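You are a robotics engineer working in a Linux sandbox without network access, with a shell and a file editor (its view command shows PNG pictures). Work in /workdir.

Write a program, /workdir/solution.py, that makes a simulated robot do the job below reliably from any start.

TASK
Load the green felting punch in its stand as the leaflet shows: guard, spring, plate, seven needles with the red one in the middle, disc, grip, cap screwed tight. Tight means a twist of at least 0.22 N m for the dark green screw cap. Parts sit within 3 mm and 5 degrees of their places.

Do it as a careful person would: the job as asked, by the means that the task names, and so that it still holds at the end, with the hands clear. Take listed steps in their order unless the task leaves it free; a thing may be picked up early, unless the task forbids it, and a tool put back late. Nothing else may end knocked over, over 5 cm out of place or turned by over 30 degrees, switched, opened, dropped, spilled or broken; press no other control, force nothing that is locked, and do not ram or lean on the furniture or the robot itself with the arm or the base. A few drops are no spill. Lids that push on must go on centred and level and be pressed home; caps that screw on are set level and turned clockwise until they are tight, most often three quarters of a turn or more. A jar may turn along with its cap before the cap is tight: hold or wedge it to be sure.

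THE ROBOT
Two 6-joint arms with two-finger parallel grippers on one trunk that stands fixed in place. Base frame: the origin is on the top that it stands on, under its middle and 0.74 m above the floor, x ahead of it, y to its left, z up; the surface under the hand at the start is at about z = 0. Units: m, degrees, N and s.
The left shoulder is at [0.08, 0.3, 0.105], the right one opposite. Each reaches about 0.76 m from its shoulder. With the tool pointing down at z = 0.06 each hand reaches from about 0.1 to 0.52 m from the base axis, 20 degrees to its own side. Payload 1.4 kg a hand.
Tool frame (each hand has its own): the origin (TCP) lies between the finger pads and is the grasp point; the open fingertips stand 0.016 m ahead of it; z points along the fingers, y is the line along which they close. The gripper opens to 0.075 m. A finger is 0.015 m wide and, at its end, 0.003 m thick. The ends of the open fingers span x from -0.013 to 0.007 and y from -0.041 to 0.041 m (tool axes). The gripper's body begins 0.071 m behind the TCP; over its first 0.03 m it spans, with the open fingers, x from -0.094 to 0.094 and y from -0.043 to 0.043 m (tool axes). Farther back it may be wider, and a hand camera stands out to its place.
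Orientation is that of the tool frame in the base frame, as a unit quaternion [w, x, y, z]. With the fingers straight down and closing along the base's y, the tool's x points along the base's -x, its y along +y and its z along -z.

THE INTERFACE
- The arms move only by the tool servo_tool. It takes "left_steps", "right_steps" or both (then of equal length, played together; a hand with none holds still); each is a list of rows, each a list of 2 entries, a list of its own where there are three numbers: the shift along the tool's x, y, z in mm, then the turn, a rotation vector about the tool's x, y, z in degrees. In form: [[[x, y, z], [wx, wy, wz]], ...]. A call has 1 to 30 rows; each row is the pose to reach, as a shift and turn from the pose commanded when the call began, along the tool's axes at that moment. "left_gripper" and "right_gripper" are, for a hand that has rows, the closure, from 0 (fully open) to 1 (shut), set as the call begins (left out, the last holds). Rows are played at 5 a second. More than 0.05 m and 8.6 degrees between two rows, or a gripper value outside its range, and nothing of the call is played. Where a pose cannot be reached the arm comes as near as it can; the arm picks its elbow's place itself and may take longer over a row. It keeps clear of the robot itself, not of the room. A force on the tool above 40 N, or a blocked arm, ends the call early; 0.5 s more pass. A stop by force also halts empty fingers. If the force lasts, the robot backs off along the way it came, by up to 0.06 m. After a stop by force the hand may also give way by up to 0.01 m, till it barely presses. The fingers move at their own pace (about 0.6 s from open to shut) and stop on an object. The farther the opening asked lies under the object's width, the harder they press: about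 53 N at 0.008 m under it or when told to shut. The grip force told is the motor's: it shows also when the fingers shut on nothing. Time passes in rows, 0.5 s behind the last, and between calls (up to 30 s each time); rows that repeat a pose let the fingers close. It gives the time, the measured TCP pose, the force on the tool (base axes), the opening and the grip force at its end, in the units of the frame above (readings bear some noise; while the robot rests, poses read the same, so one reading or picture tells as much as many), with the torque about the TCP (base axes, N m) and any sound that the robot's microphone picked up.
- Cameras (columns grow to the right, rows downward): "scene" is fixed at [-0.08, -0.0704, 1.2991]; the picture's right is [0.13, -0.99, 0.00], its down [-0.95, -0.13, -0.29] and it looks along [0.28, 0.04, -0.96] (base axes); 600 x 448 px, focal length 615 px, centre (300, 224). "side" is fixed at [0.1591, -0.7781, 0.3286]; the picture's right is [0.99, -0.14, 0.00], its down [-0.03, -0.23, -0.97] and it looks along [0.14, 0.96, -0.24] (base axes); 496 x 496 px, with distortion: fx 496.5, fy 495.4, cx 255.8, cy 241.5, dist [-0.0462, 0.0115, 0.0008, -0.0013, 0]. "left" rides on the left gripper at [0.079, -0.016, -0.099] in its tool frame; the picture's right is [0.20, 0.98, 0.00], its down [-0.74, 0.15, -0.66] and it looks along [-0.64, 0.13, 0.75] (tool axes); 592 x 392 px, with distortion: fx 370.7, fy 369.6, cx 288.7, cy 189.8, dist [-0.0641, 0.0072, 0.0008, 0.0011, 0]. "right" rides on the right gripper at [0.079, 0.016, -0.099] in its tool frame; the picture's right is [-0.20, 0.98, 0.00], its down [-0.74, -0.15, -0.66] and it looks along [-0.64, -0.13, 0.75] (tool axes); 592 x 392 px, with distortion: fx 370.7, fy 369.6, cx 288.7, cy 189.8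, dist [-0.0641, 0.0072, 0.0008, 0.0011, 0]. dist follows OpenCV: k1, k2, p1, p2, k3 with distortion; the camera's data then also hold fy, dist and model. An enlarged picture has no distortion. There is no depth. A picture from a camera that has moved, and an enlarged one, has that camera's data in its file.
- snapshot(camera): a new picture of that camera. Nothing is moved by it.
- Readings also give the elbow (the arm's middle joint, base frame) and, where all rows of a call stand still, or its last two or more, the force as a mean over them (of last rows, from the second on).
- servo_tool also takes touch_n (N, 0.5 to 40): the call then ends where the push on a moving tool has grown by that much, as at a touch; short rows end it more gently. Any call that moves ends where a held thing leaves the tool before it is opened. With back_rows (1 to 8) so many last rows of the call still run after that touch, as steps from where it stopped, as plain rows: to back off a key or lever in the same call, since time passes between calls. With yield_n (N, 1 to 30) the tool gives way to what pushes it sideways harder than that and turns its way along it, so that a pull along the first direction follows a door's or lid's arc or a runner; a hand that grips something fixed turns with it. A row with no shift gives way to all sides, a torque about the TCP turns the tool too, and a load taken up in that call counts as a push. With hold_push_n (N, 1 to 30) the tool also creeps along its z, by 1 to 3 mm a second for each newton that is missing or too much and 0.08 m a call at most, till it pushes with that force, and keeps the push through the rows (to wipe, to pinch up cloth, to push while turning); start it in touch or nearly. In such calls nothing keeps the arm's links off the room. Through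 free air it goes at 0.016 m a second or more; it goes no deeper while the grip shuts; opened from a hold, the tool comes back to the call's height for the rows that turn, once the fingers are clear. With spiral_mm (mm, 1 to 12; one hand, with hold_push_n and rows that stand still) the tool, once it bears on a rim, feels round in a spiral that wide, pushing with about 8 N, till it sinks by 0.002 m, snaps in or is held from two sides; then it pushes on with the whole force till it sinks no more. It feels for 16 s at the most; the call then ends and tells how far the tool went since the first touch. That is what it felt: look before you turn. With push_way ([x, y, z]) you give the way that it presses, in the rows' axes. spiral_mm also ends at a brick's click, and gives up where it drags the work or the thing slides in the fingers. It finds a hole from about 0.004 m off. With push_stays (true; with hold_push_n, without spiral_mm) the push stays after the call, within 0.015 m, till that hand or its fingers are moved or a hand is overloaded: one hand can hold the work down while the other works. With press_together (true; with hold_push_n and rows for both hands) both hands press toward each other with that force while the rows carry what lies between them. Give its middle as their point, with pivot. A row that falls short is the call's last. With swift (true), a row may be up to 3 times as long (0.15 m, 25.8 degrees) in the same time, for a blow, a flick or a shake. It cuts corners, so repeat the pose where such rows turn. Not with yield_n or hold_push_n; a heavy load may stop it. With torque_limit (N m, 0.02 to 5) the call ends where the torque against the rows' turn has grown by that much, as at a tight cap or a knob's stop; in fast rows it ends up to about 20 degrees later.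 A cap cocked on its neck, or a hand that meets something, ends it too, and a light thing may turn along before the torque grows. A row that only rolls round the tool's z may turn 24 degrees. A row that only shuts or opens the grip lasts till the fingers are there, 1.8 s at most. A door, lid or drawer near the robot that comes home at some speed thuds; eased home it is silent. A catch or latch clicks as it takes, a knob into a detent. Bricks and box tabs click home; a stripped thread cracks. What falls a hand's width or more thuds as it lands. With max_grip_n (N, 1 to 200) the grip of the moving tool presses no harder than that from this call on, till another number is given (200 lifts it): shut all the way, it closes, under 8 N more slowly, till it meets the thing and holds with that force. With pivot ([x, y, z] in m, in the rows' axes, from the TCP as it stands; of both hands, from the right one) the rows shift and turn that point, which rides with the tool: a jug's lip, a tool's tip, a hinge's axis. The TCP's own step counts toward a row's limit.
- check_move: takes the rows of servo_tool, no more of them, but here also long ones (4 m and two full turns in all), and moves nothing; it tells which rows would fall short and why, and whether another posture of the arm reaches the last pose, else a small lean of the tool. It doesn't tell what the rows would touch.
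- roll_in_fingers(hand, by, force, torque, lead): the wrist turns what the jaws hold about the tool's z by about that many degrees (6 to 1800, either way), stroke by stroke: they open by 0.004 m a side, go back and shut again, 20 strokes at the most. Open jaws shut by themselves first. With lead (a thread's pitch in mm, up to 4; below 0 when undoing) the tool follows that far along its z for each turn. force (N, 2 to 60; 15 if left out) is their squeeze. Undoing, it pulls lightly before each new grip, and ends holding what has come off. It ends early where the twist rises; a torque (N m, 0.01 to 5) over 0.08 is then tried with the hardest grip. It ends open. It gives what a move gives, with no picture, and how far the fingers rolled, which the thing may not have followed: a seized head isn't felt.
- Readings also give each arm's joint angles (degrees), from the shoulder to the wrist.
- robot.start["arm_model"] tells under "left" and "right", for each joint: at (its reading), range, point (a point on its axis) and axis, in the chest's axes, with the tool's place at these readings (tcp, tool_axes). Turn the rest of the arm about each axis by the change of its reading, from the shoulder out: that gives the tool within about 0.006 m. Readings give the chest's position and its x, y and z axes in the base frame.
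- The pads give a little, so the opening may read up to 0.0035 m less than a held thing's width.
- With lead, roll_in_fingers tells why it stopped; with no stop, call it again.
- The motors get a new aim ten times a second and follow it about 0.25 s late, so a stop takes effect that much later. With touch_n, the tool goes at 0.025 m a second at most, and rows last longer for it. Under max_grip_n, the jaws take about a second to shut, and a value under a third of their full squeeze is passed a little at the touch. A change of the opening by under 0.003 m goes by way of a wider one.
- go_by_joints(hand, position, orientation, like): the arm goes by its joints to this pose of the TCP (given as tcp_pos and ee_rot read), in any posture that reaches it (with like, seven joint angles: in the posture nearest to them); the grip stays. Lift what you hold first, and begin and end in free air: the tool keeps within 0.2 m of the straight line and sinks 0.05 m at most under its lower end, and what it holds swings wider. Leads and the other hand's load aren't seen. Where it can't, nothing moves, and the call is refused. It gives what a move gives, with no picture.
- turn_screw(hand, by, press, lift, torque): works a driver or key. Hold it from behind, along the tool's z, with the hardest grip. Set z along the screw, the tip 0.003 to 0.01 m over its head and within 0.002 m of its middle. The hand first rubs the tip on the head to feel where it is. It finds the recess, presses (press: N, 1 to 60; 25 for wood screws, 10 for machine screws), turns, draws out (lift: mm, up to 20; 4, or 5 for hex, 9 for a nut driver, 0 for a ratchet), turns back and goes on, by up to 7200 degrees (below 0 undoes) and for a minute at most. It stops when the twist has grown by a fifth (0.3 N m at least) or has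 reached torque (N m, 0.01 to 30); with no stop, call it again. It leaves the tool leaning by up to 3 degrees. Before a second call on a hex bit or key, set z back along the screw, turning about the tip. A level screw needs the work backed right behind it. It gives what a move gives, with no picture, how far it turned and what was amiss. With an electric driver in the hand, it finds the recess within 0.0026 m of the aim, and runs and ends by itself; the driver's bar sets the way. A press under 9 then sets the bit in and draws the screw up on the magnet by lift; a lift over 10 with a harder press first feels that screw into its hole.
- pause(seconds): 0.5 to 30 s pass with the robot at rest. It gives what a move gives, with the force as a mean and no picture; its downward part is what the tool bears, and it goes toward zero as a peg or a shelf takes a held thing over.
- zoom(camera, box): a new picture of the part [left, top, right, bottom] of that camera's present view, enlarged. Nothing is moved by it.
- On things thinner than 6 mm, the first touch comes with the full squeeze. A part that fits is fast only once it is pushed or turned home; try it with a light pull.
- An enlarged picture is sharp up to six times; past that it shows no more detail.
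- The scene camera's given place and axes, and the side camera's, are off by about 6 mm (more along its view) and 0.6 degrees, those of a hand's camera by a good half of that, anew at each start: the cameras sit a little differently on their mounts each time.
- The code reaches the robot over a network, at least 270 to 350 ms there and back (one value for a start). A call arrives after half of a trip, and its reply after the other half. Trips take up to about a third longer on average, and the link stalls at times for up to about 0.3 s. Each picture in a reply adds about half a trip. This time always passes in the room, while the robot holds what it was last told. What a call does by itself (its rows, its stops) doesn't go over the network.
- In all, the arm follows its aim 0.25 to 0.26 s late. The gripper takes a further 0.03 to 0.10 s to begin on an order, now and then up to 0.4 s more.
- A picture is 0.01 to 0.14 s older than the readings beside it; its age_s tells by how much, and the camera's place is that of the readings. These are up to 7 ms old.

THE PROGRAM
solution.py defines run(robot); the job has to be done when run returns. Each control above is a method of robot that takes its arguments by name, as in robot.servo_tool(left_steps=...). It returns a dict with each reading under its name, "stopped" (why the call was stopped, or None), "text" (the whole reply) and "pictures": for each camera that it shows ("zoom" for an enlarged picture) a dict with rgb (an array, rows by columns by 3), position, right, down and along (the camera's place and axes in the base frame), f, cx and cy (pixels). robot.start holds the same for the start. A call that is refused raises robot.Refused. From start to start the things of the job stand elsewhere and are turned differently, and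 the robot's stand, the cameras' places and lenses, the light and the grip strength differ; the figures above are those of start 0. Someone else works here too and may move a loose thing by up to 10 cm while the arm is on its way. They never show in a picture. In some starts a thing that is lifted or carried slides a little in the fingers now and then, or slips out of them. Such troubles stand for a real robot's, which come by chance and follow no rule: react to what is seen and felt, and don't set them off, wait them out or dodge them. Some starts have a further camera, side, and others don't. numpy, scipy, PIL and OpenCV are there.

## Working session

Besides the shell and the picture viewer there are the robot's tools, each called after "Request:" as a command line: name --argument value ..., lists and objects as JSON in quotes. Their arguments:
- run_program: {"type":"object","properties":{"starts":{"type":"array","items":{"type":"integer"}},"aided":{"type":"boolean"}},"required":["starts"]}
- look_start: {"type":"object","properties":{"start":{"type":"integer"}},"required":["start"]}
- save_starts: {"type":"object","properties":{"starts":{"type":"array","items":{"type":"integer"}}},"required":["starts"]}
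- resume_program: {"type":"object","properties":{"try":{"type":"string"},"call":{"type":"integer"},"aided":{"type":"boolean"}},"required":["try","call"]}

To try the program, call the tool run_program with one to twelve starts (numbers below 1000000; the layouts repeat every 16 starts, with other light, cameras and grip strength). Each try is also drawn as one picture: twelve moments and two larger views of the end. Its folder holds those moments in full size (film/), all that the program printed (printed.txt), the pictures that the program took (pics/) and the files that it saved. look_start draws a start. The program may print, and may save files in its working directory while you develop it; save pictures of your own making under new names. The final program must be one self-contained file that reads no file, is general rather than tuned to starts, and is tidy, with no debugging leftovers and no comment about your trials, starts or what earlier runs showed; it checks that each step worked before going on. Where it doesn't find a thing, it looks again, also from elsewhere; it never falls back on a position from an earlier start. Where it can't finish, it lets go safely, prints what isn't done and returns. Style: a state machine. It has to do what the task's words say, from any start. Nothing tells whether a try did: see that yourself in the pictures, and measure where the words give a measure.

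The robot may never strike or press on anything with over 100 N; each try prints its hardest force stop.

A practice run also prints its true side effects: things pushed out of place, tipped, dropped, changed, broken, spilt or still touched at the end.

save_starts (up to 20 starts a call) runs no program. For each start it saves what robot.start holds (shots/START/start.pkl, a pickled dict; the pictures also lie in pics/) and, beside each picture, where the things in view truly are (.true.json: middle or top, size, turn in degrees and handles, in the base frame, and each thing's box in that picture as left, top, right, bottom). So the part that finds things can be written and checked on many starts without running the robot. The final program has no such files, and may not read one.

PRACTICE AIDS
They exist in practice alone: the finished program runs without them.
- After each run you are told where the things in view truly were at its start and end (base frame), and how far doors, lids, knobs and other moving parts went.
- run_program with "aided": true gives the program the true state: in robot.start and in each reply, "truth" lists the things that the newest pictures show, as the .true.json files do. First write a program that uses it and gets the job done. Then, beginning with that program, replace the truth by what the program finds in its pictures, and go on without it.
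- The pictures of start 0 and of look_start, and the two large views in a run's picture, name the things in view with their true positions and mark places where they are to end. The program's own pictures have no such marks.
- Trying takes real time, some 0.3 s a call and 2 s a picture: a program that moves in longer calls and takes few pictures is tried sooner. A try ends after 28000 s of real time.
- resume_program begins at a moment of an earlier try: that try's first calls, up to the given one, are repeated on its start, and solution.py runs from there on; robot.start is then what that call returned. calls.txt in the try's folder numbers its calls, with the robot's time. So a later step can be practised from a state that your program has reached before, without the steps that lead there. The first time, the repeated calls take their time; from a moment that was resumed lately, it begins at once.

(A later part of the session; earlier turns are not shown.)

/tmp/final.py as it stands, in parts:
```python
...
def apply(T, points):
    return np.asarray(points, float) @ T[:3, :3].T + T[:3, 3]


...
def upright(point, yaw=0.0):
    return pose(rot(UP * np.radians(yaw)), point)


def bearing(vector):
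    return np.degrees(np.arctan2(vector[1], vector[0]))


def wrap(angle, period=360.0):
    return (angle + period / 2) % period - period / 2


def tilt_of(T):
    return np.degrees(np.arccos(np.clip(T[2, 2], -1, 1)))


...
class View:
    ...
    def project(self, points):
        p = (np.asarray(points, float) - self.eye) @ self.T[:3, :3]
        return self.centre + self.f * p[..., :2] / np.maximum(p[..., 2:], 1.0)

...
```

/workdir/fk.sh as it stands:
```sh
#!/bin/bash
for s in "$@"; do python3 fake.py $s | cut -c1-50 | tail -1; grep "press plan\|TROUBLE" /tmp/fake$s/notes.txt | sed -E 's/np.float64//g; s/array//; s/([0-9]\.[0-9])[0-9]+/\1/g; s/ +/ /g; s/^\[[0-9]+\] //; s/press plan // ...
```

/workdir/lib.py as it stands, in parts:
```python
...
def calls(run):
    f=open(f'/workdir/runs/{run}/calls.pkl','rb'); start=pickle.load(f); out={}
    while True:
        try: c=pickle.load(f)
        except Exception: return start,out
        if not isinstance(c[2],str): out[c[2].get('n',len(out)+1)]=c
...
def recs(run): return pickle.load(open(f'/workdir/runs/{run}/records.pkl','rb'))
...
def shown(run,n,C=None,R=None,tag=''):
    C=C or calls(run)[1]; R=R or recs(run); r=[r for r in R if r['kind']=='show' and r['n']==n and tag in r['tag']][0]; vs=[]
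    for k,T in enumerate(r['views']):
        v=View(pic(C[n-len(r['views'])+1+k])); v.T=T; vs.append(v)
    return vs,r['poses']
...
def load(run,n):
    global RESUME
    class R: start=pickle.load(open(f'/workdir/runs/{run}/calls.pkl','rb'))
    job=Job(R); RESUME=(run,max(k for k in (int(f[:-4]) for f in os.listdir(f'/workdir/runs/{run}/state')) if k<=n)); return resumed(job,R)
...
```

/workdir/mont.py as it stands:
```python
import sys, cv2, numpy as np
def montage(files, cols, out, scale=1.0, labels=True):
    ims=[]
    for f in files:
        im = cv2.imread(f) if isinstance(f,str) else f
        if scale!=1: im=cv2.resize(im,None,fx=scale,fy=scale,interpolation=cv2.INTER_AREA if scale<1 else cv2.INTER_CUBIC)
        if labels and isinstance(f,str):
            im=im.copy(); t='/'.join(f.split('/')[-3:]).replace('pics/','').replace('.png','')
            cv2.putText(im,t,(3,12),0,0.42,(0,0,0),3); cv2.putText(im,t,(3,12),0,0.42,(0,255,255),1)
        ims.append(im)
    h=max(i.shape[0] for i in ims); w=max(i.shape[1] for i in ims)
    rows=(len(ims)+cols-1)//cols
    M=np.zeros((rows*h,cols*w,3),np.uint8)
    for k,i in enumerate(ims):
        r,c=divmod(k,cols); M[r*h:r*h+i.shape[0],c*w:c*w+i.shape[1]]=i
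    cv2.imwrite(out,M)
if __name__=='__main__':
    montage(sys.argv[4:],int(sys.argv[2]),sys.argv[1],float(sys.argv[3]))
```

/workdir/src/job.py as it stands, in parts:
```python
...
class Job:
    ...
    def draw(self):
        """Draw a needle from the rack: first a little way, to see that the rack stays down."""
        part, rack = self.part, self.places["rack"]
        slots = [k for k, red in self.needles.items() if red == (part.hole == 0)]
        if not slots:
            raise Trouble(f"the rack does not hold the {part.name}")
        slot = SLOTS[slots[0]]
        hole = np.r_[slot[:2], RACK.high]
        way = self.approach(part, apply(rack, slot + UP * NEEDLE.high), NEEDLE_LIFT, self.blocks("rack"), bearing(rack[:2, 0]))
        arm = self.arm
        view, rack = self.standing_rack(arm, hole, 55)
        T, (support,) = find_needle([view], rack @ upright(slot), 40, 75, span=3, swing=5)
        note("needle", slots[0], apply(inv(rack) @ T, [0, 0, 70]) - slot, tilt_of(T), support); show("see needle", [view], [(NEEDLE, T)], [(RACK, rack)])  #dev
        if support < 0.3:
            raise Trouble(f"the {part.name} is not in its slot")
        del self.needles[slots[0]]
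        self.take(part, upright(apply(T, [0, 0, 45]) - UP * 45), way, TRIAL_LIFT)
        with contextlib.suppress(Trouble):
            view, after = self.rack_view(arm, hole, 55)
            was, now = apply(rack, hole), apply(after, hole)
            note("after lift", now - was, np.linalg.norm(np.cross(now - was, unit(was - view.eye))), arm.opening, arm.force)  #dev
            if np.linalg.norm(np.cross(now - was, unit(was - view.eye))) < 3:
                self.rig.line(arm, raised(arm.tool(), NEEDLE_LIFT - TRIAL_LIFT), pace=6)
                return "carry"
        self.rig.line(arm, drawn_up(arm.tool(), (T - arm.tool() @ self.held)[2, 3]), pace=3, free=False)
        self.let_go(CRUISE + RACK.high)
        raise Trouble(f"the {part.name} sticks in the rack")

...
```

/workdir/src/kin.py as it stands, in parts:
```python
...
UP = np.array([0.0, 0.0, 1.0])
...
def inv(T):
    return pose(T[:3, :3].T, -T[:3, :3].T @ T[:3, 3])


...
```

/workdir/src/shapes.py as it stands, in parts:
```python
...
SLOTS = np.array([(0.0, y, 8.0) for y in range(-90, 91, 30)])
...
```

```bash
cd /workdir && cat lib.py tt.py; cat > an_j39.py <<'E'
from lib import *
import sys
for run,a,b in (('039_start100',345,460),('039_start105',259,345),('039_start107',192,322)):
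    s,C=calls(run); print(run); prev=None
    for n in range(a,b):
        name,k,r=C[n]
        if name!='zoom' or not r.get('truth'): continue
        rk=[t for t in r['truth'] if 'rack' in t['name']]
        if not rk: continue
        rk=rk[0]; T=upright(np.array(rk['centre'])*[1000,1000,0],rk['yaw']+90); T=T if T[0,0]>0 else T@upright([0,0,0],180)
        K=2 if '107' in run else 0
        p=apply(T,SLOTS[K]); ts=[t for t in r['truth'] if 'topped' in t['name']]
        if not ts: continue
        t=min(ts,key=lambda t:np.linalg.norm(np.array(t['centre'][:2])*1000-p[:2]))
        line_=str((rk['centre'],rk['yaw'],rk.get('tilt'),{x:t[x] for x in t if x not in('name','box')}))
        if line_!=prev: print(n,k['camera'],line_,apply(inv(T),np.array(t['centre'])*1000)-SLOTS[K])
        prev=line_
E
python3 an_j39.py | cut -c1-260
```

```text
import pickle,sys,glob,os,json,time
exec(compile(''.join(open(f'/workdir/src/{n}.py').read() for n in ('kin','vis','shapes','arm','scene','job','dev') if os.path.exists(f'/workdir/src/{n}.py')),'/workdir/solution.py','exec'))
from mont import montage
DEV['dir']='/workdir/v/dbg'; DEV['log']=sys.stdout
def calls(run):
    f=open(f'/workdir/runs/{run}/calls.pkl','rb'); start=pickle.load(f); out={}
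    while True:
        try: c=pickle.load(f)
        except Exception: return start,out
        if not isinstance(c[2],str): out[c[2].get('n',len(out)+1)]=c
def pic(c):
    p=list(c[2]['pictures'].values())[0]; return dict(p,rgb=cv2.imdecode(p['rgb'],1))
def recs(run): return pickle.load(open(f'/workdir/runs/{run}/records.pkl','rb'))
def overlay(view,items,scale=1,others=()):
    im=cv2.resize(view.rgb[:,:,::-1],None,fx=scale,fy=scale,interpolation=cv2.INTER_CUBIC)
    for k,(sh,T) in enumerate(items):
        p,t=visible_outline(view,sh,T,others)
        for u in (view.project(apply(T,p))+.5)*scale-.5: cv2.circle(im,tuple(np.round(u*16).astype(int)),12,(255,0,255),-1,cv2.LINE_AA,4)
    return np.ascontiguousarray(im[::-1,::-1]) if view.T[2,1]>0 else im
import inspect
def tune(make,samples,keys=None,its=10,tilt=3,spin=.01,shift=5,reach0=4):
    d={k:p.default for k,p in inspect.signature(make).parameters.items()}; ks=keys or list(d)
    for it in range(its):
        sh=make(**d); shs=[make(**{**d,k:d[k]+.001}) for k in ks]; A=np.eye(len(ks))*2.; b=np.zeros(len(ks)); sup=[]
        reach=reach0 if it<3 else 2 if it<6 else 1
        for x in samples:
            v,T,oth=x
            if shift>.01: T,_=fit([v],sh,T,oth,spin=spin,tilt=tilt,shift=shift,reaches=(reach/5,)); x[1]=T
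            eye=apply(inv(T),v.eye); p,t=visible_outline(v,sh,T,oth)
            if len(p)<5: continue
            uv,nn=in_picture(v,T,p,t); o,c=nearest_edges(v,uv,nn,reach); w=c/(1+(o/(.7*reach))**2)**2; sup.append(np.mean(c*(abs(o)<1)))
            Jp=edge_jacobian(v,apply(T,p),nn,apply(T,[0,0,sh.high])); Jd=[]
            for s2 in shs:
                p2=s2.outline(eye)[0]; p2=p2[cdist(p,p2).argmin(1)]; Jd.append(np.clip(((v.project(apply(T,p2))-uv)*nn).sum(1)/.001,-30,30))
            Jd=np.array(Jd).T; P=np.diag(1/np.r_[[shift]*3,np.radians([tilt]*3)]**2)
            Hpp=Jp.T@(Jp*w[:,None])+P; Hpd=Jp.T@(Jd*w[:,None]); gp=Jp.T@(w*o)
            A+=Jd.T@(Jd*w[:,None])-Hpd.T@np.linalg.solve(Hpp,Hpd); b+=Jd.T@(w*o)-Hpd.T@np.linalg.solve(Hpp,gp)
        for k,s in zip(ks,np.linalg.solve(A,b)): d[k]+=s
    print({k:round(float(x),2) for k,x in d.items()},len(samples),np.round(np.percentile(sup,[10,50,90]),2)); return make(**d)
def plot(series,size=(330,300),title='',lim=None,lines=False):
    im=np.full((size[1],size[0],3),255,np.uint8); al=np.vstack([s for s in series if len(s)] or [np.zeros((1,2))])
    lo,hi=(al.min(0),al.max(0)) if lim is None else np.array(lim,float); sp=np.maximum(hi-lo,1e-3); lo=lo-.08*sp; sp=sp*1.14
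    f=lambda p:(int((p[0]-lo[0])/sp[0]*size[0]),int(size[1]-(p[1]-lo[1])/sp[1]*size[1]))
    for ax in (0,1):
        st=min([m*10.**e for m in (1,2,5) for e in range(-3,4)],key=lambda s:abs(np.log(sp[ax]/s/7)))
        for v in np.arange(np.ceil(lo[ax]/st),(lo[ax]+sp[ax])/st)*st:
            a,b=lo.copy(),lo+sp; a[ax]=b[ax]=v; cv2.line(im,f(a),f(b),(150,)*3 if abs(v)<1e-9 else (225,)*3); cv2.putText(im,f'{v:g}',(f(a)[0]+1,f(a)[1]-2),0,.33,(0,0,0))
    C=[(200,60,0),(0,0,220),(0,150,0),(200,0,200),(0,160,220),(0,0,0)]
    for k,s in enumerate(series):
        for p in s: cv2.circle(im,f(p),2,C[k%6],-1)
        if lines and len(s): cv2.polylines(im,[np.array([f(p) for p in s])],False,C[k%6])
    cv2.putText(im,title,(40,14),0,.45,(0,0,0)); cv2.rectangle(im,(0,0),(size[0]-1,size[1]-1),(0,0,0)); return im
def shown(run,n,C=None,R=None,tag=''):
    C=C or calls(run)[1]; R=R or recs(run); r=[r for r in R if r['kind']=='show' and r['n']==n and tag in r['tag']][0]; vs=[]
    for k,T in enumerate(r['views']):
        v=View(pic(C[n-len(r['views'])+1+k])); v.T=T; vs.append(v)
    return vs,r['poses']
def vws(x):
    vs=[View(p) for p in x['pics']]
    for v,T in zip(vs,x['T']): v.T=T
    return vs
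def tru(x,name): return next((t for t in x['truth'] or [] if t['name']==NAMES[name]),{})
def load(run,n):
    global RESUME
    class R: start=pickle.load(open(f'/workdir/runs/{run}/calls.pkl','rb'))
    job=Job(R); RESUME=(run,max(k for k in (int(f[:-4]) for f in os.listdir(f'/workdir/runs/{run}/state')) if k<=n)); return resumed(job,R)
def true_xy(s):
    tr={t['name']:t for k in (s%16,s%16+16) for f in glob.glob(f'/workdir/shots/{k}/pics/*.true.json') for t in json.load(open(f))['things']}
    p={k:np.array(tr[v]['centre'][:2])*1000 for k,v in NAMES.items() if v in tr}; p.setdefault('barrel',np.array([265,19.] if s%16==1 else [215,-30.])); return p
from lib import *
run,a,b=sys.argv[1],int(sys.argv[2]),int(sys.argv[3]); pats=sys.argv[4:]
st,C=calls(run)
for n in range(a,b+1):
    if n not in C: continue
    name,k,r=C[n]; side='left' if 'left_steps' in k or k.get('hand')=='left' or k.get('camera')=='left' else 'right'
    s=f"{n} {name} {side} t{r.get('time')} "
    if side+'_tcp_pos' in r: s+=f"{np.array(r[side+'_tcp_pos'])*1000} F{r[side+'_wrist_force']} w{r[side+'_gripper_width']*1000:.1f} "
    ts=[t for t in r.get('truth') or [] if any(p in t['name'] for p in pats)]
    print(s,' | '.join(f"{t['name'].split()[0]} {np.round(np.array(t['centre'])*1000)} y{t.get('yaw')} t{t.get('tilt')}" for t in ts))
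039_start100
347 right ([0.349, 0.043, 0.023], -65.0, 0, {'centre': [0.389, -0.037, 0.047], 'size': [0.005, 0.002, 0.079], 'yaw': 25.0, 'tilt': 1, 'foot_top_z': [0.008, 0.087]}) [ 2.44  0.59 39.  ]
356 right ([0.348, 0.037, 0.03], -66.0, 4, {'centre': [0.388, -0.042, 0.06], 'size': [0.005, 0.002, 0.079], 'yaw': 41.0, 'tilt': 4, 'foot_top_z': [0.021, 0.1]}) [ 4.41  1.56 52.  ]
382 left ([0.346, 0.04, 0.023], -67.0, 0, {'centre': [0.385, -0.042, 0.048], 'size': [0.005, 0.002, 0.079], 'yaw': 39.0, 'tilt': 2, 'foot_top_z': [0.008, 0.087]}) [ 3.86 -0.72 40.  ]
400 right ([0.344, 0.034, 0.03], -69.0, 3, {'centre': [0.382, -0.048, 0.059], 'size': [0.005, 0.002, 0.079], 'yaw': 6.0, 'tilt': 3, 'foot_top_z': [0.019, 0.098]}) [ 6.09 -0.17 51.  ]
426 left ([0.343, 0.036, 0.023], -69.0, 0, {'centre': [0.379, -0.048, 0.048], 'size': [0.005, 0.002, 0.079], 'yaw': 5.0, 'tilt': 2, 'foot_top_z': [0.008, 0.087]}) [ 3.51 -1.32 40.  ]
442 right ([0.34, 0.031, 0.028], -71.0, 3, {'centre': [0.374, -0.053, 0.056], 'size': [0.005, 0.002, 0.079], 'yaw': 29.0, 'tilt': 2, 'foot_top_z': [0.016, 0.095]}) [ 4.8  -0.49 48.  ]
039_start105
261 left ([0.281, 0.165, 0.023], -90.0, 0, {'centre': [0.283, 0.075, 0.047], 'size': [0.005, 0.002, 0.079], 'yaw': 0.0, 'tilt': 1, 'foot_top_z': [0.008, 0.087]}) [ 2.  0. 39.]
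268 left ([0.274, 0.163, 0.033], -87.0, 2, {'centre': [0.282, 0.074, 0.061], 'size': [0.005, 0.002, 0.079], 'yaw': -30.0, 'tilt': 2, 'foot_top_z': [0.021, 0.1]}) [ 3.33  0.7  53.  ]
279 scene ([0.268, 0.163, 0.023], -82.0, 0, {'centre': [0.283, 0.074, 0.048], 'size': [0.005, 0.002, 0.079], 'yaw': -29.0, 'tilt': 3, 'foot_top_z': [0.009, 0.088]}) [ 2.47 -0.22 40.  ]
308 left ([0.258, 0.158, 0.033], -75.0, 2, {'centre': [0.283, 0.073, 0.061], 'size': [0.005, 0.002, 0.079], 'yaw': -3.0, 'tilt': 3, 'foot_top_z': [0.022, 0.101]}) [ 2.15  1.43 53.  ]
319 scene ([0.246, 0.155, 0.023], -66.0, 0, {'centre': [0.284, 0.074, 0.048], 'size': [0.005, 0.002, 0.079], 'yaw': -1.0, 'tilt': 3, 'foot_top_z': [0.009, 0.088]}) [ 1.77  0.55 40.  ]
039_start107
194 left ([0.343, 0.118, 0.023], -77.0, 0, {'centre': [0.352, 0.089, 0.047], 'size': [0.005, 0.002, 0.079], 'yaw': 13.0, 'tilt': 1, 'foot_top_z': [0.008, 0.087]}) [ 2.25 -0.28 39.  ]
200 left ([0.34, 0.12, 0.034], -79.0, 1, {'centre': [0.348, 0.091, 0.058], 'size': [0.005, 0.002, 0.079], 'yaw': -21.0, 'tilt': 1, 'foot_top_z': [0.019, 0.098]}) [ 2.32  0.01 50.  ]
226 left ([0.337, 0.123, 0.023], -81.0, 0, {'centre': [0.344, 0.094, 0.048], 'size': [0.005, 0.002, 0.079], 'yaw': -20.0, 'tilt': 0, 'foot_top_z': [0.008, 0.087]}) [ 2.38  0.26 40.  ]
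240 left ([0.334, 0.126, 0.035], -82.0, 1, {'centre': [0.341, 0.097, 0.059], 'size': [0.005, 0.002, 0.079], 'yaw': 10.0, 'tilt': 1, 'foot_top_z': [0.019, 0.098]}) [ 2.9   0.31 51.  ]
256 scene ([0.335, 0.125, 0.023], -84.0, 0, {'centre': [0.341, 0.097, 0.048], 'size': [0.005, 0.002, 0.079], 'yaw': 9.0, 'tilt': 0, 'foot_top_z': [0.008, 0.087]}) [ 3.04  1.53 40.  ]
280 left ([0.333, 0.13, 0.031], -94.0, 2, {'centre': [0.334, 0.1, 0.056], 'size': [0.005, 0.002, 0.079], 'yaw': -30.0, 'tilt': 3, 'foot_top_z': [0.016, 0.095]}) [ 3.09  0.14 48.  ]
296 scene ([0.336, 0.131, 0.023], -104.0, 0, {'centre': [0.33, 0.102, 0.048], 'size': [0.005, 0.002, 0.079], 'yaw': -30.0, 'tilt': 1, 'foot_top_z': [0.008, 0.087]}) [ 1.19  0.41 40.  ]
320 left ([0.336, 0.131, 0.023], -104.0, 0, {'centre': [0.33, 0.102, 0.063], 'size': [0.005, 0.002, 0.079], 'yaw': -50.0, 'tilt': 1, 'foot_top_z': [0.023, 0.103]}) [ 1.19  0.41 55.  ]
```

```bash
cd /workdir && ls runs/039_start105/dbg | sed -n 20,60p | tr '\n' ' '; cat exp/unwedge2.py; ls exp old
```

```text
0116_placed_guard.jpg 0133_see_spring.jpg 0150_measure_spring.jpg 0154_measure_spring.jpg 0157_measure_spring.jpg 0160_measure_spring.jpg 0164_placed_spring.jpg 0170_see_plate.jpg 0185_measure_plate.jpg 0195_measure_plate.jpg 0202_measure_plate.jpg 0205_measure_plate.jpg 0209_placed_plate.jpg 0217_rack.jpg 0223_rack.jpg 0223_see_needle.jpg 0230_rack.jpg 0242_measure_red_needle.jpg 0245_measure_red_needle.jpg 0248_measure_red_needle.jpg 0251_measure_red_needle.jpg 0255_placed_red_needle.jpg 0261_rack.jpg 0261_see_needle.jpg 0268_rack.jpg 0286_standing.jpg 0294_rack.jpg 0300_rack.jpg 0300_see_needle.jpg 0308_rack.jpg 0326_standing.jpg 0334_rack.jpg 0343_rack.jpg 0343_see_needle.jpg 0353_rack.jpg 0371_standing.jpg 0379_rack.jpg 0388_rack.jpg 0388_see_needle.jpg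 0397_rack.jpg 0415_standing.jpg 
RESUME=('027_start95',396); K=4
def _tr():
    tr=DEV['last'].get('truth') or []; r=[t for t in tr if 'rack' in t['name']][0]
    T=upright(np.array(r['centre'])*[1000,1000,0],r['yaw']+90); p=apply(T,SLOTS[K])
    t=min((t for t in tr if 'topped' in t['name']),key=lambda t:np.linalg.norm(np.array(t['centre'][:2])*1000-p[:2]))
    return np.r_[np.array(r['centre'])*1000,r['yaw'],r['tilt']],np.r_[t['yaw'],t['tilt'],t['foot_top_z'][0]*1000]
def _draw(self):
    part, rack, rig = self.part, self.places["rack"], self.rig
    slot=SLOTS[K]; hole=np.r_[slot[:2],46]
    way = self.approach(part, apply(rack,slot+UP*79), NEEDLE_LIFT, self.blocks("rack"), bearing(rack[:2, 0])); arm = self.arm
    del self.needles[K]
    def go(tag,bite,roll=0,off=0):
        rack=self.places['rack']; way=(round(bearing(rack[:2,0]))-10,25); rig.grip(arm,16)
        rig.line(arm,raised(arm.tool(),max(0,115-arm.tool()[2,3])+.1)); rig.line(arm,grasp_pose(apply(rack,slot+UP*79),-20,*way))
        view, rack = self.standing_rack(arm, hole, 55)
        T,_=find_needle([view], rack @ upright(slot), 40, 75, span=4, swing=5); show('h '+tag,[rig.look(arm,apply(rack,hole),10)])
        note('BEFORE',tag,apply(inv(rack)@T,UP*38)-hole,np.degrees((inv(rack)@T)[1,2]),*_tr())
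        top=apply(T,UP*45)+UP*34; f=np.r_[np.cos(np.radians(way[0])),np.sin(np.radians(way[0])),0]; l=np.cross(UP,f)
        G=moved(grasp_pose(top,bite,*way),np.r_[l*off,f*np.radians(roll)],top-UP*bite/2)
        rig.line(arm,raised(G,bite+5),pace=6); rig.line(arm,G,pace=4,free=False); rig.trim(arm,G,FINGERTIP[0],.8,(1.5,1.5,9),tries=4); return G,f,l,top
    def test(tag):
        go('test '+tag,9); rig.grip(arm,0,25); T0=arm.tool(); r0=_tr()[0]; rig.line(arm,raised(T0,9),pace=3); r,n=_tr(); jam=r[2]-r0[2]>.9
        note('TEST',tag,'JAM' if jam else 'FREE',r-r0,n); rig.line(arm,T0,pace=3,free=False); rig.grip(arm,16)
        if not jam: raise Trouble('free')
    KP=np.array([80,80,80,10,10,10.])
    for down,side,ang in PLAN:
        tag=f'{down} {side} {ang}'; G,f,l,top=go(tag,12); rig.grip(arm,0,200); note('shut',*_tr(),arm.opening,arm.force)
        q0=arm.q.copy(); J=arm.kin.jacobian(q0,top-UP*6-arm.errors[6:9])[:3]/1000; T0=arm.tool()
        d=self.places['rack'][:3,:3]@np.r_[np.cos(np.radians(ang)),np.sin(np.radians(ang)),0]
        def cmd(F): return q0+np.degrees(J.T@F/KP)
        Fs=[0*UP,-UP*down/2,-UP*down+d*side,-UP*down/2+d*side/2,-UP*down+d*side,0*UP]
        for A,B in zip(Fs,Fs[1:]):
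            rig.play(arm,[cmd(F) for F in np.linspace(A,B,5)[1:]]); show('p '+tag,[rig.look(arm,top-UP*40,30)]); note('  F',B,arm.force,(arm.tool()-T0)[:3,3],arm.q-q0,*_tr())
        rig.grip(arm,16); test(tag)
Job.draw=_draw; Job.recover=lambda s:None
PLAN=[(6,2,-35),(10,3,-35),(15,4.5,-35),(15,5,-80),(15,4,0)]
exp:
alljam.py
base.py
cycle.py
cycle2.py
draws.py
draws2.py
draws3.py
draws4.py
draws5.py
e10.py
e2.py
e3.py
e4.py
e5.py
e6.py
e7.py
e8.py
e9.py
map6.py
r95.py
replay.py
scan.py
search.py
stop_guard.py
unjam.py
unwedge.py
unwedge2.py

old:
job_holdrack.py
solution_024.py
solution_025.py
solution_027.py
solution_039.py
src0
src_024
src_c2
src_c3
src_c4
```

```bash
cd /workdir && cat > an_j39b.py <<'E'
from lib import *
ims=[]
for run,ns in (('039_start100',(347,391,433)),('039_start105',(261,300,343)),('039_start107',(194,232,272))):
    s,C=calls(run); R=recs(run)
    for n in ns:
        n=min((r['n'] for r in R if r['kind']=='show' and 'see needle' in r['tag']),key=lambda m:abs(m-n))
        (v,),(T,)=shown(run,n,C,R,'see needle')
        u=v.project(apply(T,UP*42)); sc=np.linalg.norm(v.project(apply(T,UP*42)+v.T[:3,0])-u)
        k=18/sc; M=np.array([[-k,0,180+k*u[0]],[0,-k,200+k*u[1]]])
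        im=cv2.warpAffine(v.rgb[:,:,::-1],M,(360,330),flags=cv2.INTER_CUBIC); cv2.putText(im,f'{run} {n}',(3,14),0,.5,(0,0,255)); ims.append(im)
cv2.imwrite('v/j39.png',np.vstack([np.hstack(ims[i:i+3]) for i in (0,3,6)]))
E
python3 an_j39b.py
```

```text
(no output)
```

View /workdir/v/j39.png

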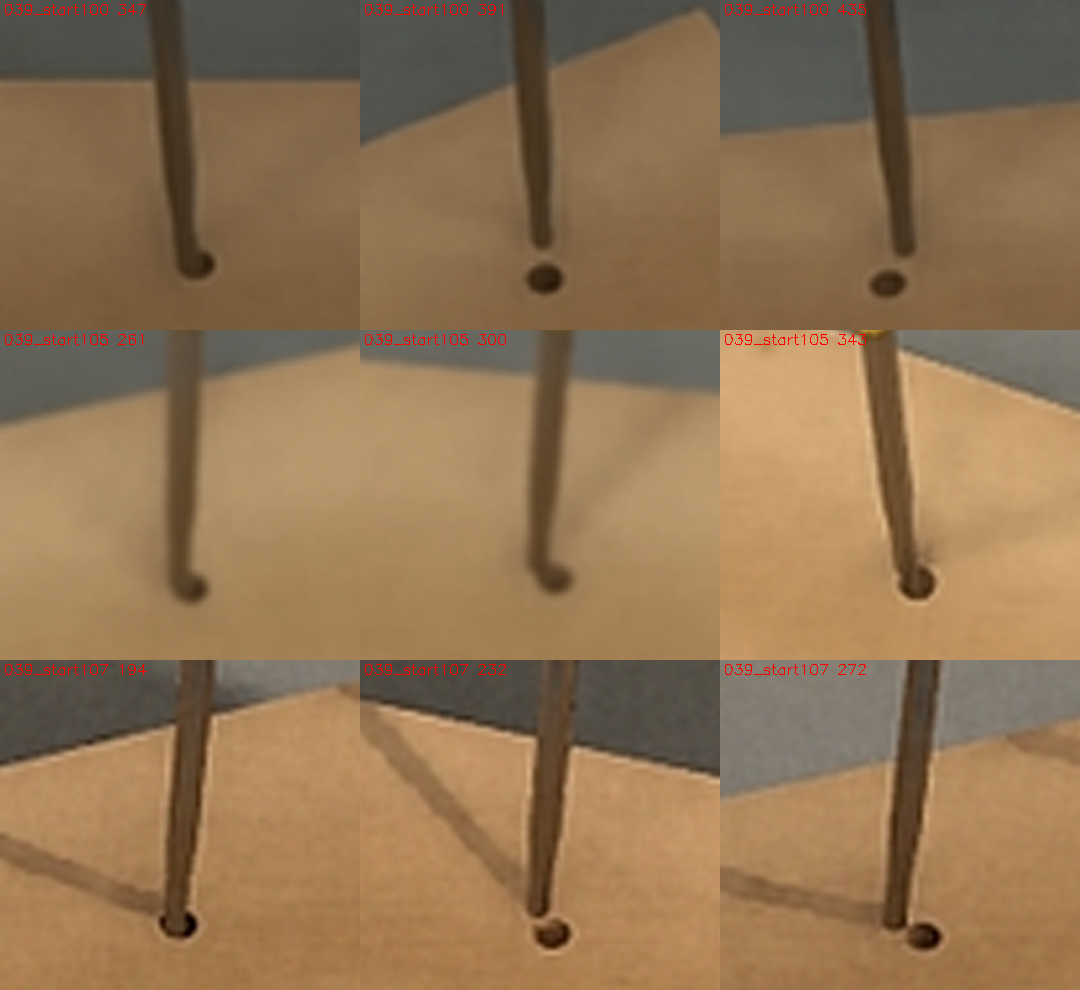

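```bash
cd /workdir && for r in runs/03[0-8]*; do if grep -q "COUNT\|JAM" $r/notes.txt 2>/dev/null; then echo $r $(grep real $r/notes.txt); grep "COUNT" $r/notes.txt | tail -1 | cut -c1-250; grep "JAM" $r/notes.txt | sed -E 's/ +/ /g' | cut -c1-170 | head -8; fi; done
```

```text
runs/031_start95 [560] real 315.58 cpu 7.13
[418] TEST 28 0 -3 JAM [-4. 5. 3. 2. 2.] [ 8. 4. 12.]
[438] TEST 28 0 -5 JAM [-4. 4. 3. 1. 1.] [ 8. 4. 12.]
[457] TEST 20 4 0 JAM [-4. 5. 3. 1. 1.] [10. 4. 11.]
[477] TEST 20 -4 0 JAM [-5. 4. 3. 2. 2.] [11. 4. 12.]
[498] TEST 28 -4 -4 JAM [-5. 5. 4. 1. 2.] [13. 4. 13.]
[518] TEST 28 4 -4 JAM [-5. 5. 4. 2. 2.] [15. 4. 13.]
[538] TEST 20 7 0 JAM [-4. 4. 4. 1. 2.] [14. 3. 13.]
[558] TEST 20 -7 0 JAM [-5. 5. 4. 0. 2.] [15. 4. 13.]
runs/032_start95 [552] real 295.69 cpu 5.48
[429] TEST 6 2 -35 JAM [-5. 5. 3. 2. 2.] [ 8. 4. 12.]
[459] TEST 10 3 -35 JAM [-4. 4. 3. 1. 1.] [ 9. 4. 12.]
[489] TEST 15 4.5 -35 JAM [-5. 4. 3. 1. 2.] [10. 4. 12.]
[519] TEST 15 5 -80 JAM [-4. 4. 3. 1. 1.] [12. 4. 11.]
[550] TEST 15 4 0 JAM [-5. 5. 3. 2. 2.] [15. 5. 11.]
runs/035_start102 [932] real 1232.84 cpu 5.65
[931] COUNT Counter({(9, 25, 1, 14): 78, (9, 25, 0, 14): 78, (15, 25, 1, 14): 78})
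[784] BLOCK 2 (9, 25, 1, 14) JAM [255. 194. 27. -95. 1.] [-6. 1. 12. 0.61 -1.11] [0.9 0.7 0.7 0.9 0.7 0.9]
runs/038_start102 [554] real 1308.53 cpu 22.33
[553] COUNT Counter({(14, 25, 1, 3): 130})
[435] BLOCK 2 (14, 25, 1, 3) JAM [254. 195. 24. -96. 1.] [-6. 0. 10. 4.14 -1.16] [0.9 0.9 0.9 0.9 0.9 0.9 0.9 0.9 1. 1. ] [3.6 2.2 3.6 2.2 3.6 3.7 3.7 3.2 3.9 3.9]
runs/038_start44 [546] real 1329.91 cpu 21.02
[545] COUNT Counter({(14, 25, 1, 3): 130})
runs/038_start50 [543] real 1328.77 cpu 21.48
[542] COUNT Counter({(14, 25, 1, 3): 130})
runs/038_start95 [549] real 1292.83 cpu 21.6
[548] COUNT Counter({(14, 25, 1, 3): 130})
```

```bash
cd /workdir && cat > an_jam2.py <<'E'
from lib import *
R=[]
for d in sorted(glob.glob('runs/0*')):
    run=d[5:]
    if run[:3] not in ('012','013','014','015','017','018','019','024','025','027','039') or not os.path.exists(d+'/calls.pkl'): continue
    try: s,C=calls(run)
    except Exception: continue
    ns=sorted(C); last=None; jammed=False
    for n in ns:
        name,k,r=C[n]
        if name=='zoom' and r.get('truth') and any('rack' in t['name'] for t in r['truth']): last=r['truth']
        for side in ('left','right'):
            if name=='servo_tool' and k.get(side+'_gripper')==1 and r[side+'_gripper_width']<.005 and last and .05<r[side+'_tcp_pos'][2]<.11:
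                w,x,y,z=r[side+'_ee_rot']; A=Rotation.from_quat([x,y,z,w]).as_matrix(); h=bearing(A[:2,1])-90
                r0=[t for t in last if 'rack' in t['name']][0]
                nx=[t for m in ns if n<m<n+200 and C[m][0]=='zoom' for t in C[m][2].get('truth',[]) if 'rack' in t['name']]
                if not nx: continue
                dz=np.array(nx[0]['centre'])*1000-np.array(r0['centre'])*1000; dy=wrap(nx[0]['yaw']-r0['yaw'])
                p=np.array(r[side+'_tcp_pos'])*1000-np.array(r0['centre'])*1000
                dn=dz+np.radians(dy)*np.cross(UP,p)
                jam=dz[2]>1.5
                R.append(dict(run=run,n=n,side=side,off=wrap(h-r0['yaw']-90,180),lean=180-tilt_of(A),d=upright([0,0,0],-h)[:3,:3]@dn,dc=upright([0,0,0],-h)[:3,:3]@dz,jam=jam,again=jammed,w=r[side+'_gripper_width']*1000,g=r[side+'_grasp_force'],arm=np.linalg.norm(p[:2])))
                jammed=jam
pickle.dump(R,open('JAM2.pkl','wb'))
E
python3 an_jam2.py; cat > t.py <<'E'
from lib import *
R=pickle.load(open('JAM2.pkl','rb'))
for p in sorted({r['run'][:3] for r in R}):
    S=[r for r in R if r['run'][:3]==p and not r['jam'] and not r['again']]; d=np.array([r['dc'] for r in S])
    print(p,len(S),d.mean(0),d.std(0))
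for r in R:
    if r['jam'] or r['again']: print({k:np.round(v,1) if not isinstance(v,(str,bool,np.bool_)) else v for k,v in r.items()})
S=[r for r in R if not r['jam'] and not r['again']]
for key,bins in (('off',range(-45,46,15)),('lean',range(5,50,8)),('w',(0,.6,.8,.95,1.1,2)),('g',range(30,90,8))):
    for a,b in zip(bins,bins[1:]):
        d=np.array([r['dc'] for r in S if a<=r[key]<b])
        if len(d): print(key,a,b,len(d),d.mean(0)[:2],d.std(0)[:2])
E
python3 t.py | sed 's/np.float64//g; s/np.True_/T/g; s/np.False_/F/g; s/np.int64//g' | cut -c1-220
```

```text
012 7 [0.48 0.29 0.  ] [0.42 0.27 0.  ]
014 59 [0.29 0.16 0.  ] [0.45 0.4  0.  ]
017 35 [0.07 0.08 0.  ] [0.31 0.35 0.  ]
018 71 [0.09 0.11 0.  ] [0.29 0.25 0.  ]
019 27 [-0.05  0.1   0.  ] [0.31 0.55 0.  ]
024 84 [0.13 0.04 0.  ] [0.32 0.21 0.  ]
025 77 [0.06 0.01 0.  ] [0.22 0.15 0.  ]
027 73 [0.07 0.05 0.  ] [0.28 0.22 0.  ]
039 71 [0.08 0.07 0.  ] [0.31 0.27 0.  ]
{'run': '014_start34', 'n': (459), 'side': 'left', 'off': (-30.1), 'lean': (22.7), 'd': array([ -36.6, -230.8,   68. ]), 'dc': array([  45.7, -179.6,   68. ]), 'jam': T, 'again': F, 'w': (1.1), 'g': (23.7), 'arm': (95.7)
{'run': '017_start44', 'n': (351), 'side': 'left', 'off': (-21.3), 'lean': (25.3), 'd': array([-9. ,  0.5, 16. ]), 'dc': array([-8.,  1., 16.]), 'jam': T, 'again': F, 'w': (1.0), 'g': (49.8), 'arm': (32.0)}
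{'run': '017_start50', 'n': (218), 'side': 'right', 'off': (30.7), 'lean': (21.7), 'd': array([-12.6,  -5. ,  14. ]), 'dc': array([-24.5,   3.4,  14. ]), 'jam': T, 'again': F, 'w': (1.2), 'g': (25.1), 'arm': (83.6)}
{'run': '018_start38', 'n': (175), 'side': 'left', 'off': (-5.9), 'lean': (21.0), 'd': array([-7.3,  5.9,  8. ]), 'dc': array([-5.1,  6.2,  8. ]), 'jam': T, 'again': F, 'w': (0.9), 'g': (49.4), 'arm': (63.3)}
{'run': '027_start102', 'n': (251), 'side': 'left', 'off': (-24.9), 'lean': (19.9), 'd': array([-4.9, -0.3, 13. ]), 'dc': array([-3.6,  0.3, 13. ]), 'jam': T, 'again': False, 'w': (0.9), 'g': (49.1), 'arm': (27.4)}
{'run': '027_start102', 'n': (286), 'side': 'left', 'off': (10.7), 'lean': (21.1), 'd': array([-3. ,  0.5, 11. ]), 'dc': array([-1., -0., 11.]), 'jam': T, 'again': T, 'w': (0.7), 'g': (60.4), 'arm': (29.1)}
{'run': '027_start102', 'n': (370), 'side': 'left', 'off': (8.2), 'lean': (31.0), 'd': array([-6.4,  0.1, 12. ]), 'dc': array([-3.9, -0.7, 12. ]), 'jam': T, 'again': T, 'w': (0.9), 'g': (38.2), 'arm': (29.2)}
{'run': '027_start102', 'n': (401), 'side': 'left', 'off': (-43.9), 'lean': (28.7), 'd': array([ 0.3, -1.5,  0. ]), 'dc': array([ 0.6, -1.3,  0. ]), 'jam': F, 'again': T, 'w': (0.7), 'g': (59.6), 'arm': (24.0)}
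{'run': '027_start95', 'n': (345), 'side': 'left', 'off': (-38.0), 'lean': (25.8), 'd': array([-9. ,  3.5,  7. ]), 'dc': array([-8.1,  4.4,  7. ]), 'jam': T, 'again': F, 'w': (0.8), 'g': (56.0), 'arm': (34.2)}
{'run': '027_start95', 'n': (406), 'side': 'left', 'off': (-8.6), 'lean': (25.2), 'd': array([-6.9,  6.8,  9. ]), 'dc': array([-3.7,  7.8,  9. ]), 'jam': T, 'again': T, 'w': (0.8), 'g': (37.4), 'arm': (31.9)}
{'run': '027_start95', 'n': (438), 'side': 'left', 'off': (-40.1), 'lean': (35.5), 'd': array([-5.3,  6.1,  7. ]), 'dc': array([-5.3,  6.1,  7. ]), 'jam': T, 'again': T, 'w': (0.8), 'g': (52.9), 'arm': (35.0)}
{'run': '027_start95', 'n': (469), 'side': 'left', 'off': (-8.7), 'lean': (35.6), 'd': array([-3.8,  9.6,  8. ]), 'dc': array([-1.6, 10.2,  8. ]), 'jam': T, 'again': T, 'w': (0.6), 'g': (55.9), 'arm': (32.5)}
{'run': '027_start95', 'n': (501), 'side': 'left', 'off': (55.6), 'lean': (25.0), 'd': array([-3.9, -6. , 11. ]), 'dc': array([-5.1, -3.9, 11. ]), 'jam': T, 'again': T, 'w': (3.9), 'g': (25.3), 'arm': (35.5)}
{'run': '039_start100', 'n': (354), 'side': 'right', 'off': (20.3), 'lean': (18.7), 'd': array([-6.7, -2.8,  7. ]), 'dc': array([-5. , -3.5,  7. ]), 'jam': T, 'again': F, 'w': (1.0), 'g': (50.1), 'arm': (109.4)}
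{'run': '039_start100', 'n': (398), 'side': 'right', 'off': (-8.9), 'lean': (21.2), 'd': array([-7.1, -5.6,  7. ]), 'dc': array([-3.4, -5.3,  7. ]), 'jam': T, 'again': T, 'w': (0.9), 'g': (52.9), 'arm': (107.4)}
{'run': '039_start100', 'n': (440), 'side': 'right', 'off': (12.4), 'lean': (29.0), 'd': array([-9. , -1.5,  5. ]), 'dc': array([-5.3, -2.5,  5. ]), 'jam': T, 'again': T, 'w': (1.0), 'g': (51.0), 'arm': (110.6)}
{'run': '039_start100', 'n': (482), 'side': 'right', 'off': (55.6), 'lean': (19.5), 'd': array([-7.4,  2. ,  6. ]), 'dc': array([-6.3,  0.3,  6. ]), 'jam': T, 'again': T, 'w': (1.1), 'g': (26.7), 'arm': (113.1)}
{'run': '039_start100', 'n': (524), 'side': 'right', 'off': (26.8), 'lean': (18.4), 'd': array([-10.4,  -1.1,   5. ]), 'dc': array([-7., -3.,  5.]), 'jam': T, 'again': T, 'w': (0.9), 'g': (53.0), 'arm': (112.1)}
{'run': '039_start100', 'n': (568), 'side': 'right', 'off': (-11.8), 'lean': (31.6), 'd': array([-6.1, -6.5,  6. ]), 'dc': array([-2.3, -5.9,  6. ]), 'jam': T, 'again': T, 'w': (0.9), 'g': (53.0), 'arm': (108.3)}
{'run': '039_start105', 'n': (266), 'side': 'left', 'off': (-33.1), 'lean': (20.2), 'd': array([-0.9, -3. , 10. ]), 'dc': array([-4.8, -5.5, 10. ]), 'jam': T, 'again': F, 'w': (0.7), 'g': (52.1), 'arm': (88.1)}
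{'run': '039_start105', 'n': (306), 'side': 'left', 'off': (-13.4), 'lean': (19.0), 'd': array([ 1.1, -4. , 10. ]), 'dc': array([-9.5, -5.9, 10. ]), 'jam': T, 'again': T, 'w': (0.7), 'g': (54.2), 'arm': (88.2)}
{'run': '039_start105', 'n': (351), 'side': 'right', 'off': (33.4), 'lean': (21.0), 'd': array([-9.7, -3.7,  9. ]), 'dc': array([-18.3,   2.6,   9. ]), 'jam': T, 'again': T, 'w': (0.7), 'g': (53.3), 'arm': (87.1)}
{'run': '039_start105', 'n': (395), 'side': 'right', 'off': (-6.7), 'lean': (21.2), 'd': array([-7.6, -8.8, 10. ]), 'dc': array([-10.6,  -9.1,  10. ]), 'jam': T, 'again': T, 'w': (0.7), 'g': (54.1), 'arm': (84.6)}
{'run': '039_start105', 'n': (434), 'side': 'left', 'off': (36.0), 'lean': (21.0), 'd': array([5.5, 2.3, 8. ]), 'dc': array([8. , 0.5, 8. ]), 'jam': T, 'again': T, 'w': (1.4), 'g': (27.8), 'arm': (89.2)}
{'run': '039_start105', 'n': (480), 'side': 'right', 'off': (10.8), 'lean': (31.0), 'd': array([-9.2, -2.5,  6. ]), 'dc': array([-7.7, -2.8,  6. ]), 'jam': T, 'again': T, 'w': (0.9), 'g': (54.3), 'arm': (86.1)}
{'run': '039_start107', 'n': (198), 'side': 'left', 'off': (-31.0), 'lean': (22.2), 'd': array([-4. ,  0.7, 11. ]), 'dc': array([-3.5,  1. , 11. ]), 'jam': T, 'again': False, 'w': (1.0), 'g': (25.5), 'arm': (18.9)}
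{'run': '039_start107', 'n': (238), 'side': 'left', 'off': (2.3), 'lean': (22.7), 'd': array([-2.7,  3.5, 12. ]), 'dc': array([-2.4,  3.5, 12. ]), 'jam': T, 'again': T, 'w': (1.0), 'g': (51.8), 'arm': (21.1)}
{'run': '039_start107', 'n': (278), 'side': 'left', 'off': (-33.3), 'lean': (31.6), 'd': array([-6.8,  2.1,  8. ]), 'dc': array([-4.1,  3.5,  8. ]), 'jam': T, 'again': T, 'w': (1.0), 'g': (51.9), 'arm': (17.5)}
{'run': '039_start107', 'n': (318), 'side': 'left', 'off': (-33.8), 'lean': (21.9), 'd': array([0., 0., 0.]), 'dc': array([0., 0., 0.]), 'jam': F, 'again': T, 'w': (1.0), 'g': (50.4), 'arm': (19.1)}
off -45 -30 217 [0.08 0.1 ] [0.32 0.25]
off -30 -15 132 [0.1  0.12] [0.34 0.27]
off -15 0 66 [0.19 0.09] [0.4  0.34]
off 0 15 27 [0.   0.04] [0.   0.19]
off 15 30 20 [ 0.16 -0.11] [0.3  0.35]
off 30 45 42 [ 0.18 -0.12] [0.33 0.36]
lean 13 21 115 [0.15 0.07] [0.35 0.33]
lean 21 29 374 [0.1  0.07] [0.33 0.28]
lean 29 37 15 [0.03 0.09] [0.26 0.24]
w 0.6 0.8 104 [0.14 0.07] [0.33 0.23]
w 0.8 0.95 262 [0.1  0.06] [0.31 0.28]
w 0.95 1.1 79 [0.08 0.08] [0.38 0.33]
w 1.1 2 58 [0.1  0.12] [0.34 0.34]
g 30 38 44 [0.14 0.07] [0.36 0.23]
g 38 46 100 [0.11 0.07] [0.33 0.28]
g 46 54 229 [0.13 0.07] [0.34 0.31]
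g 54 62 108 [0.06 0.09] [0.29 0.29]
```

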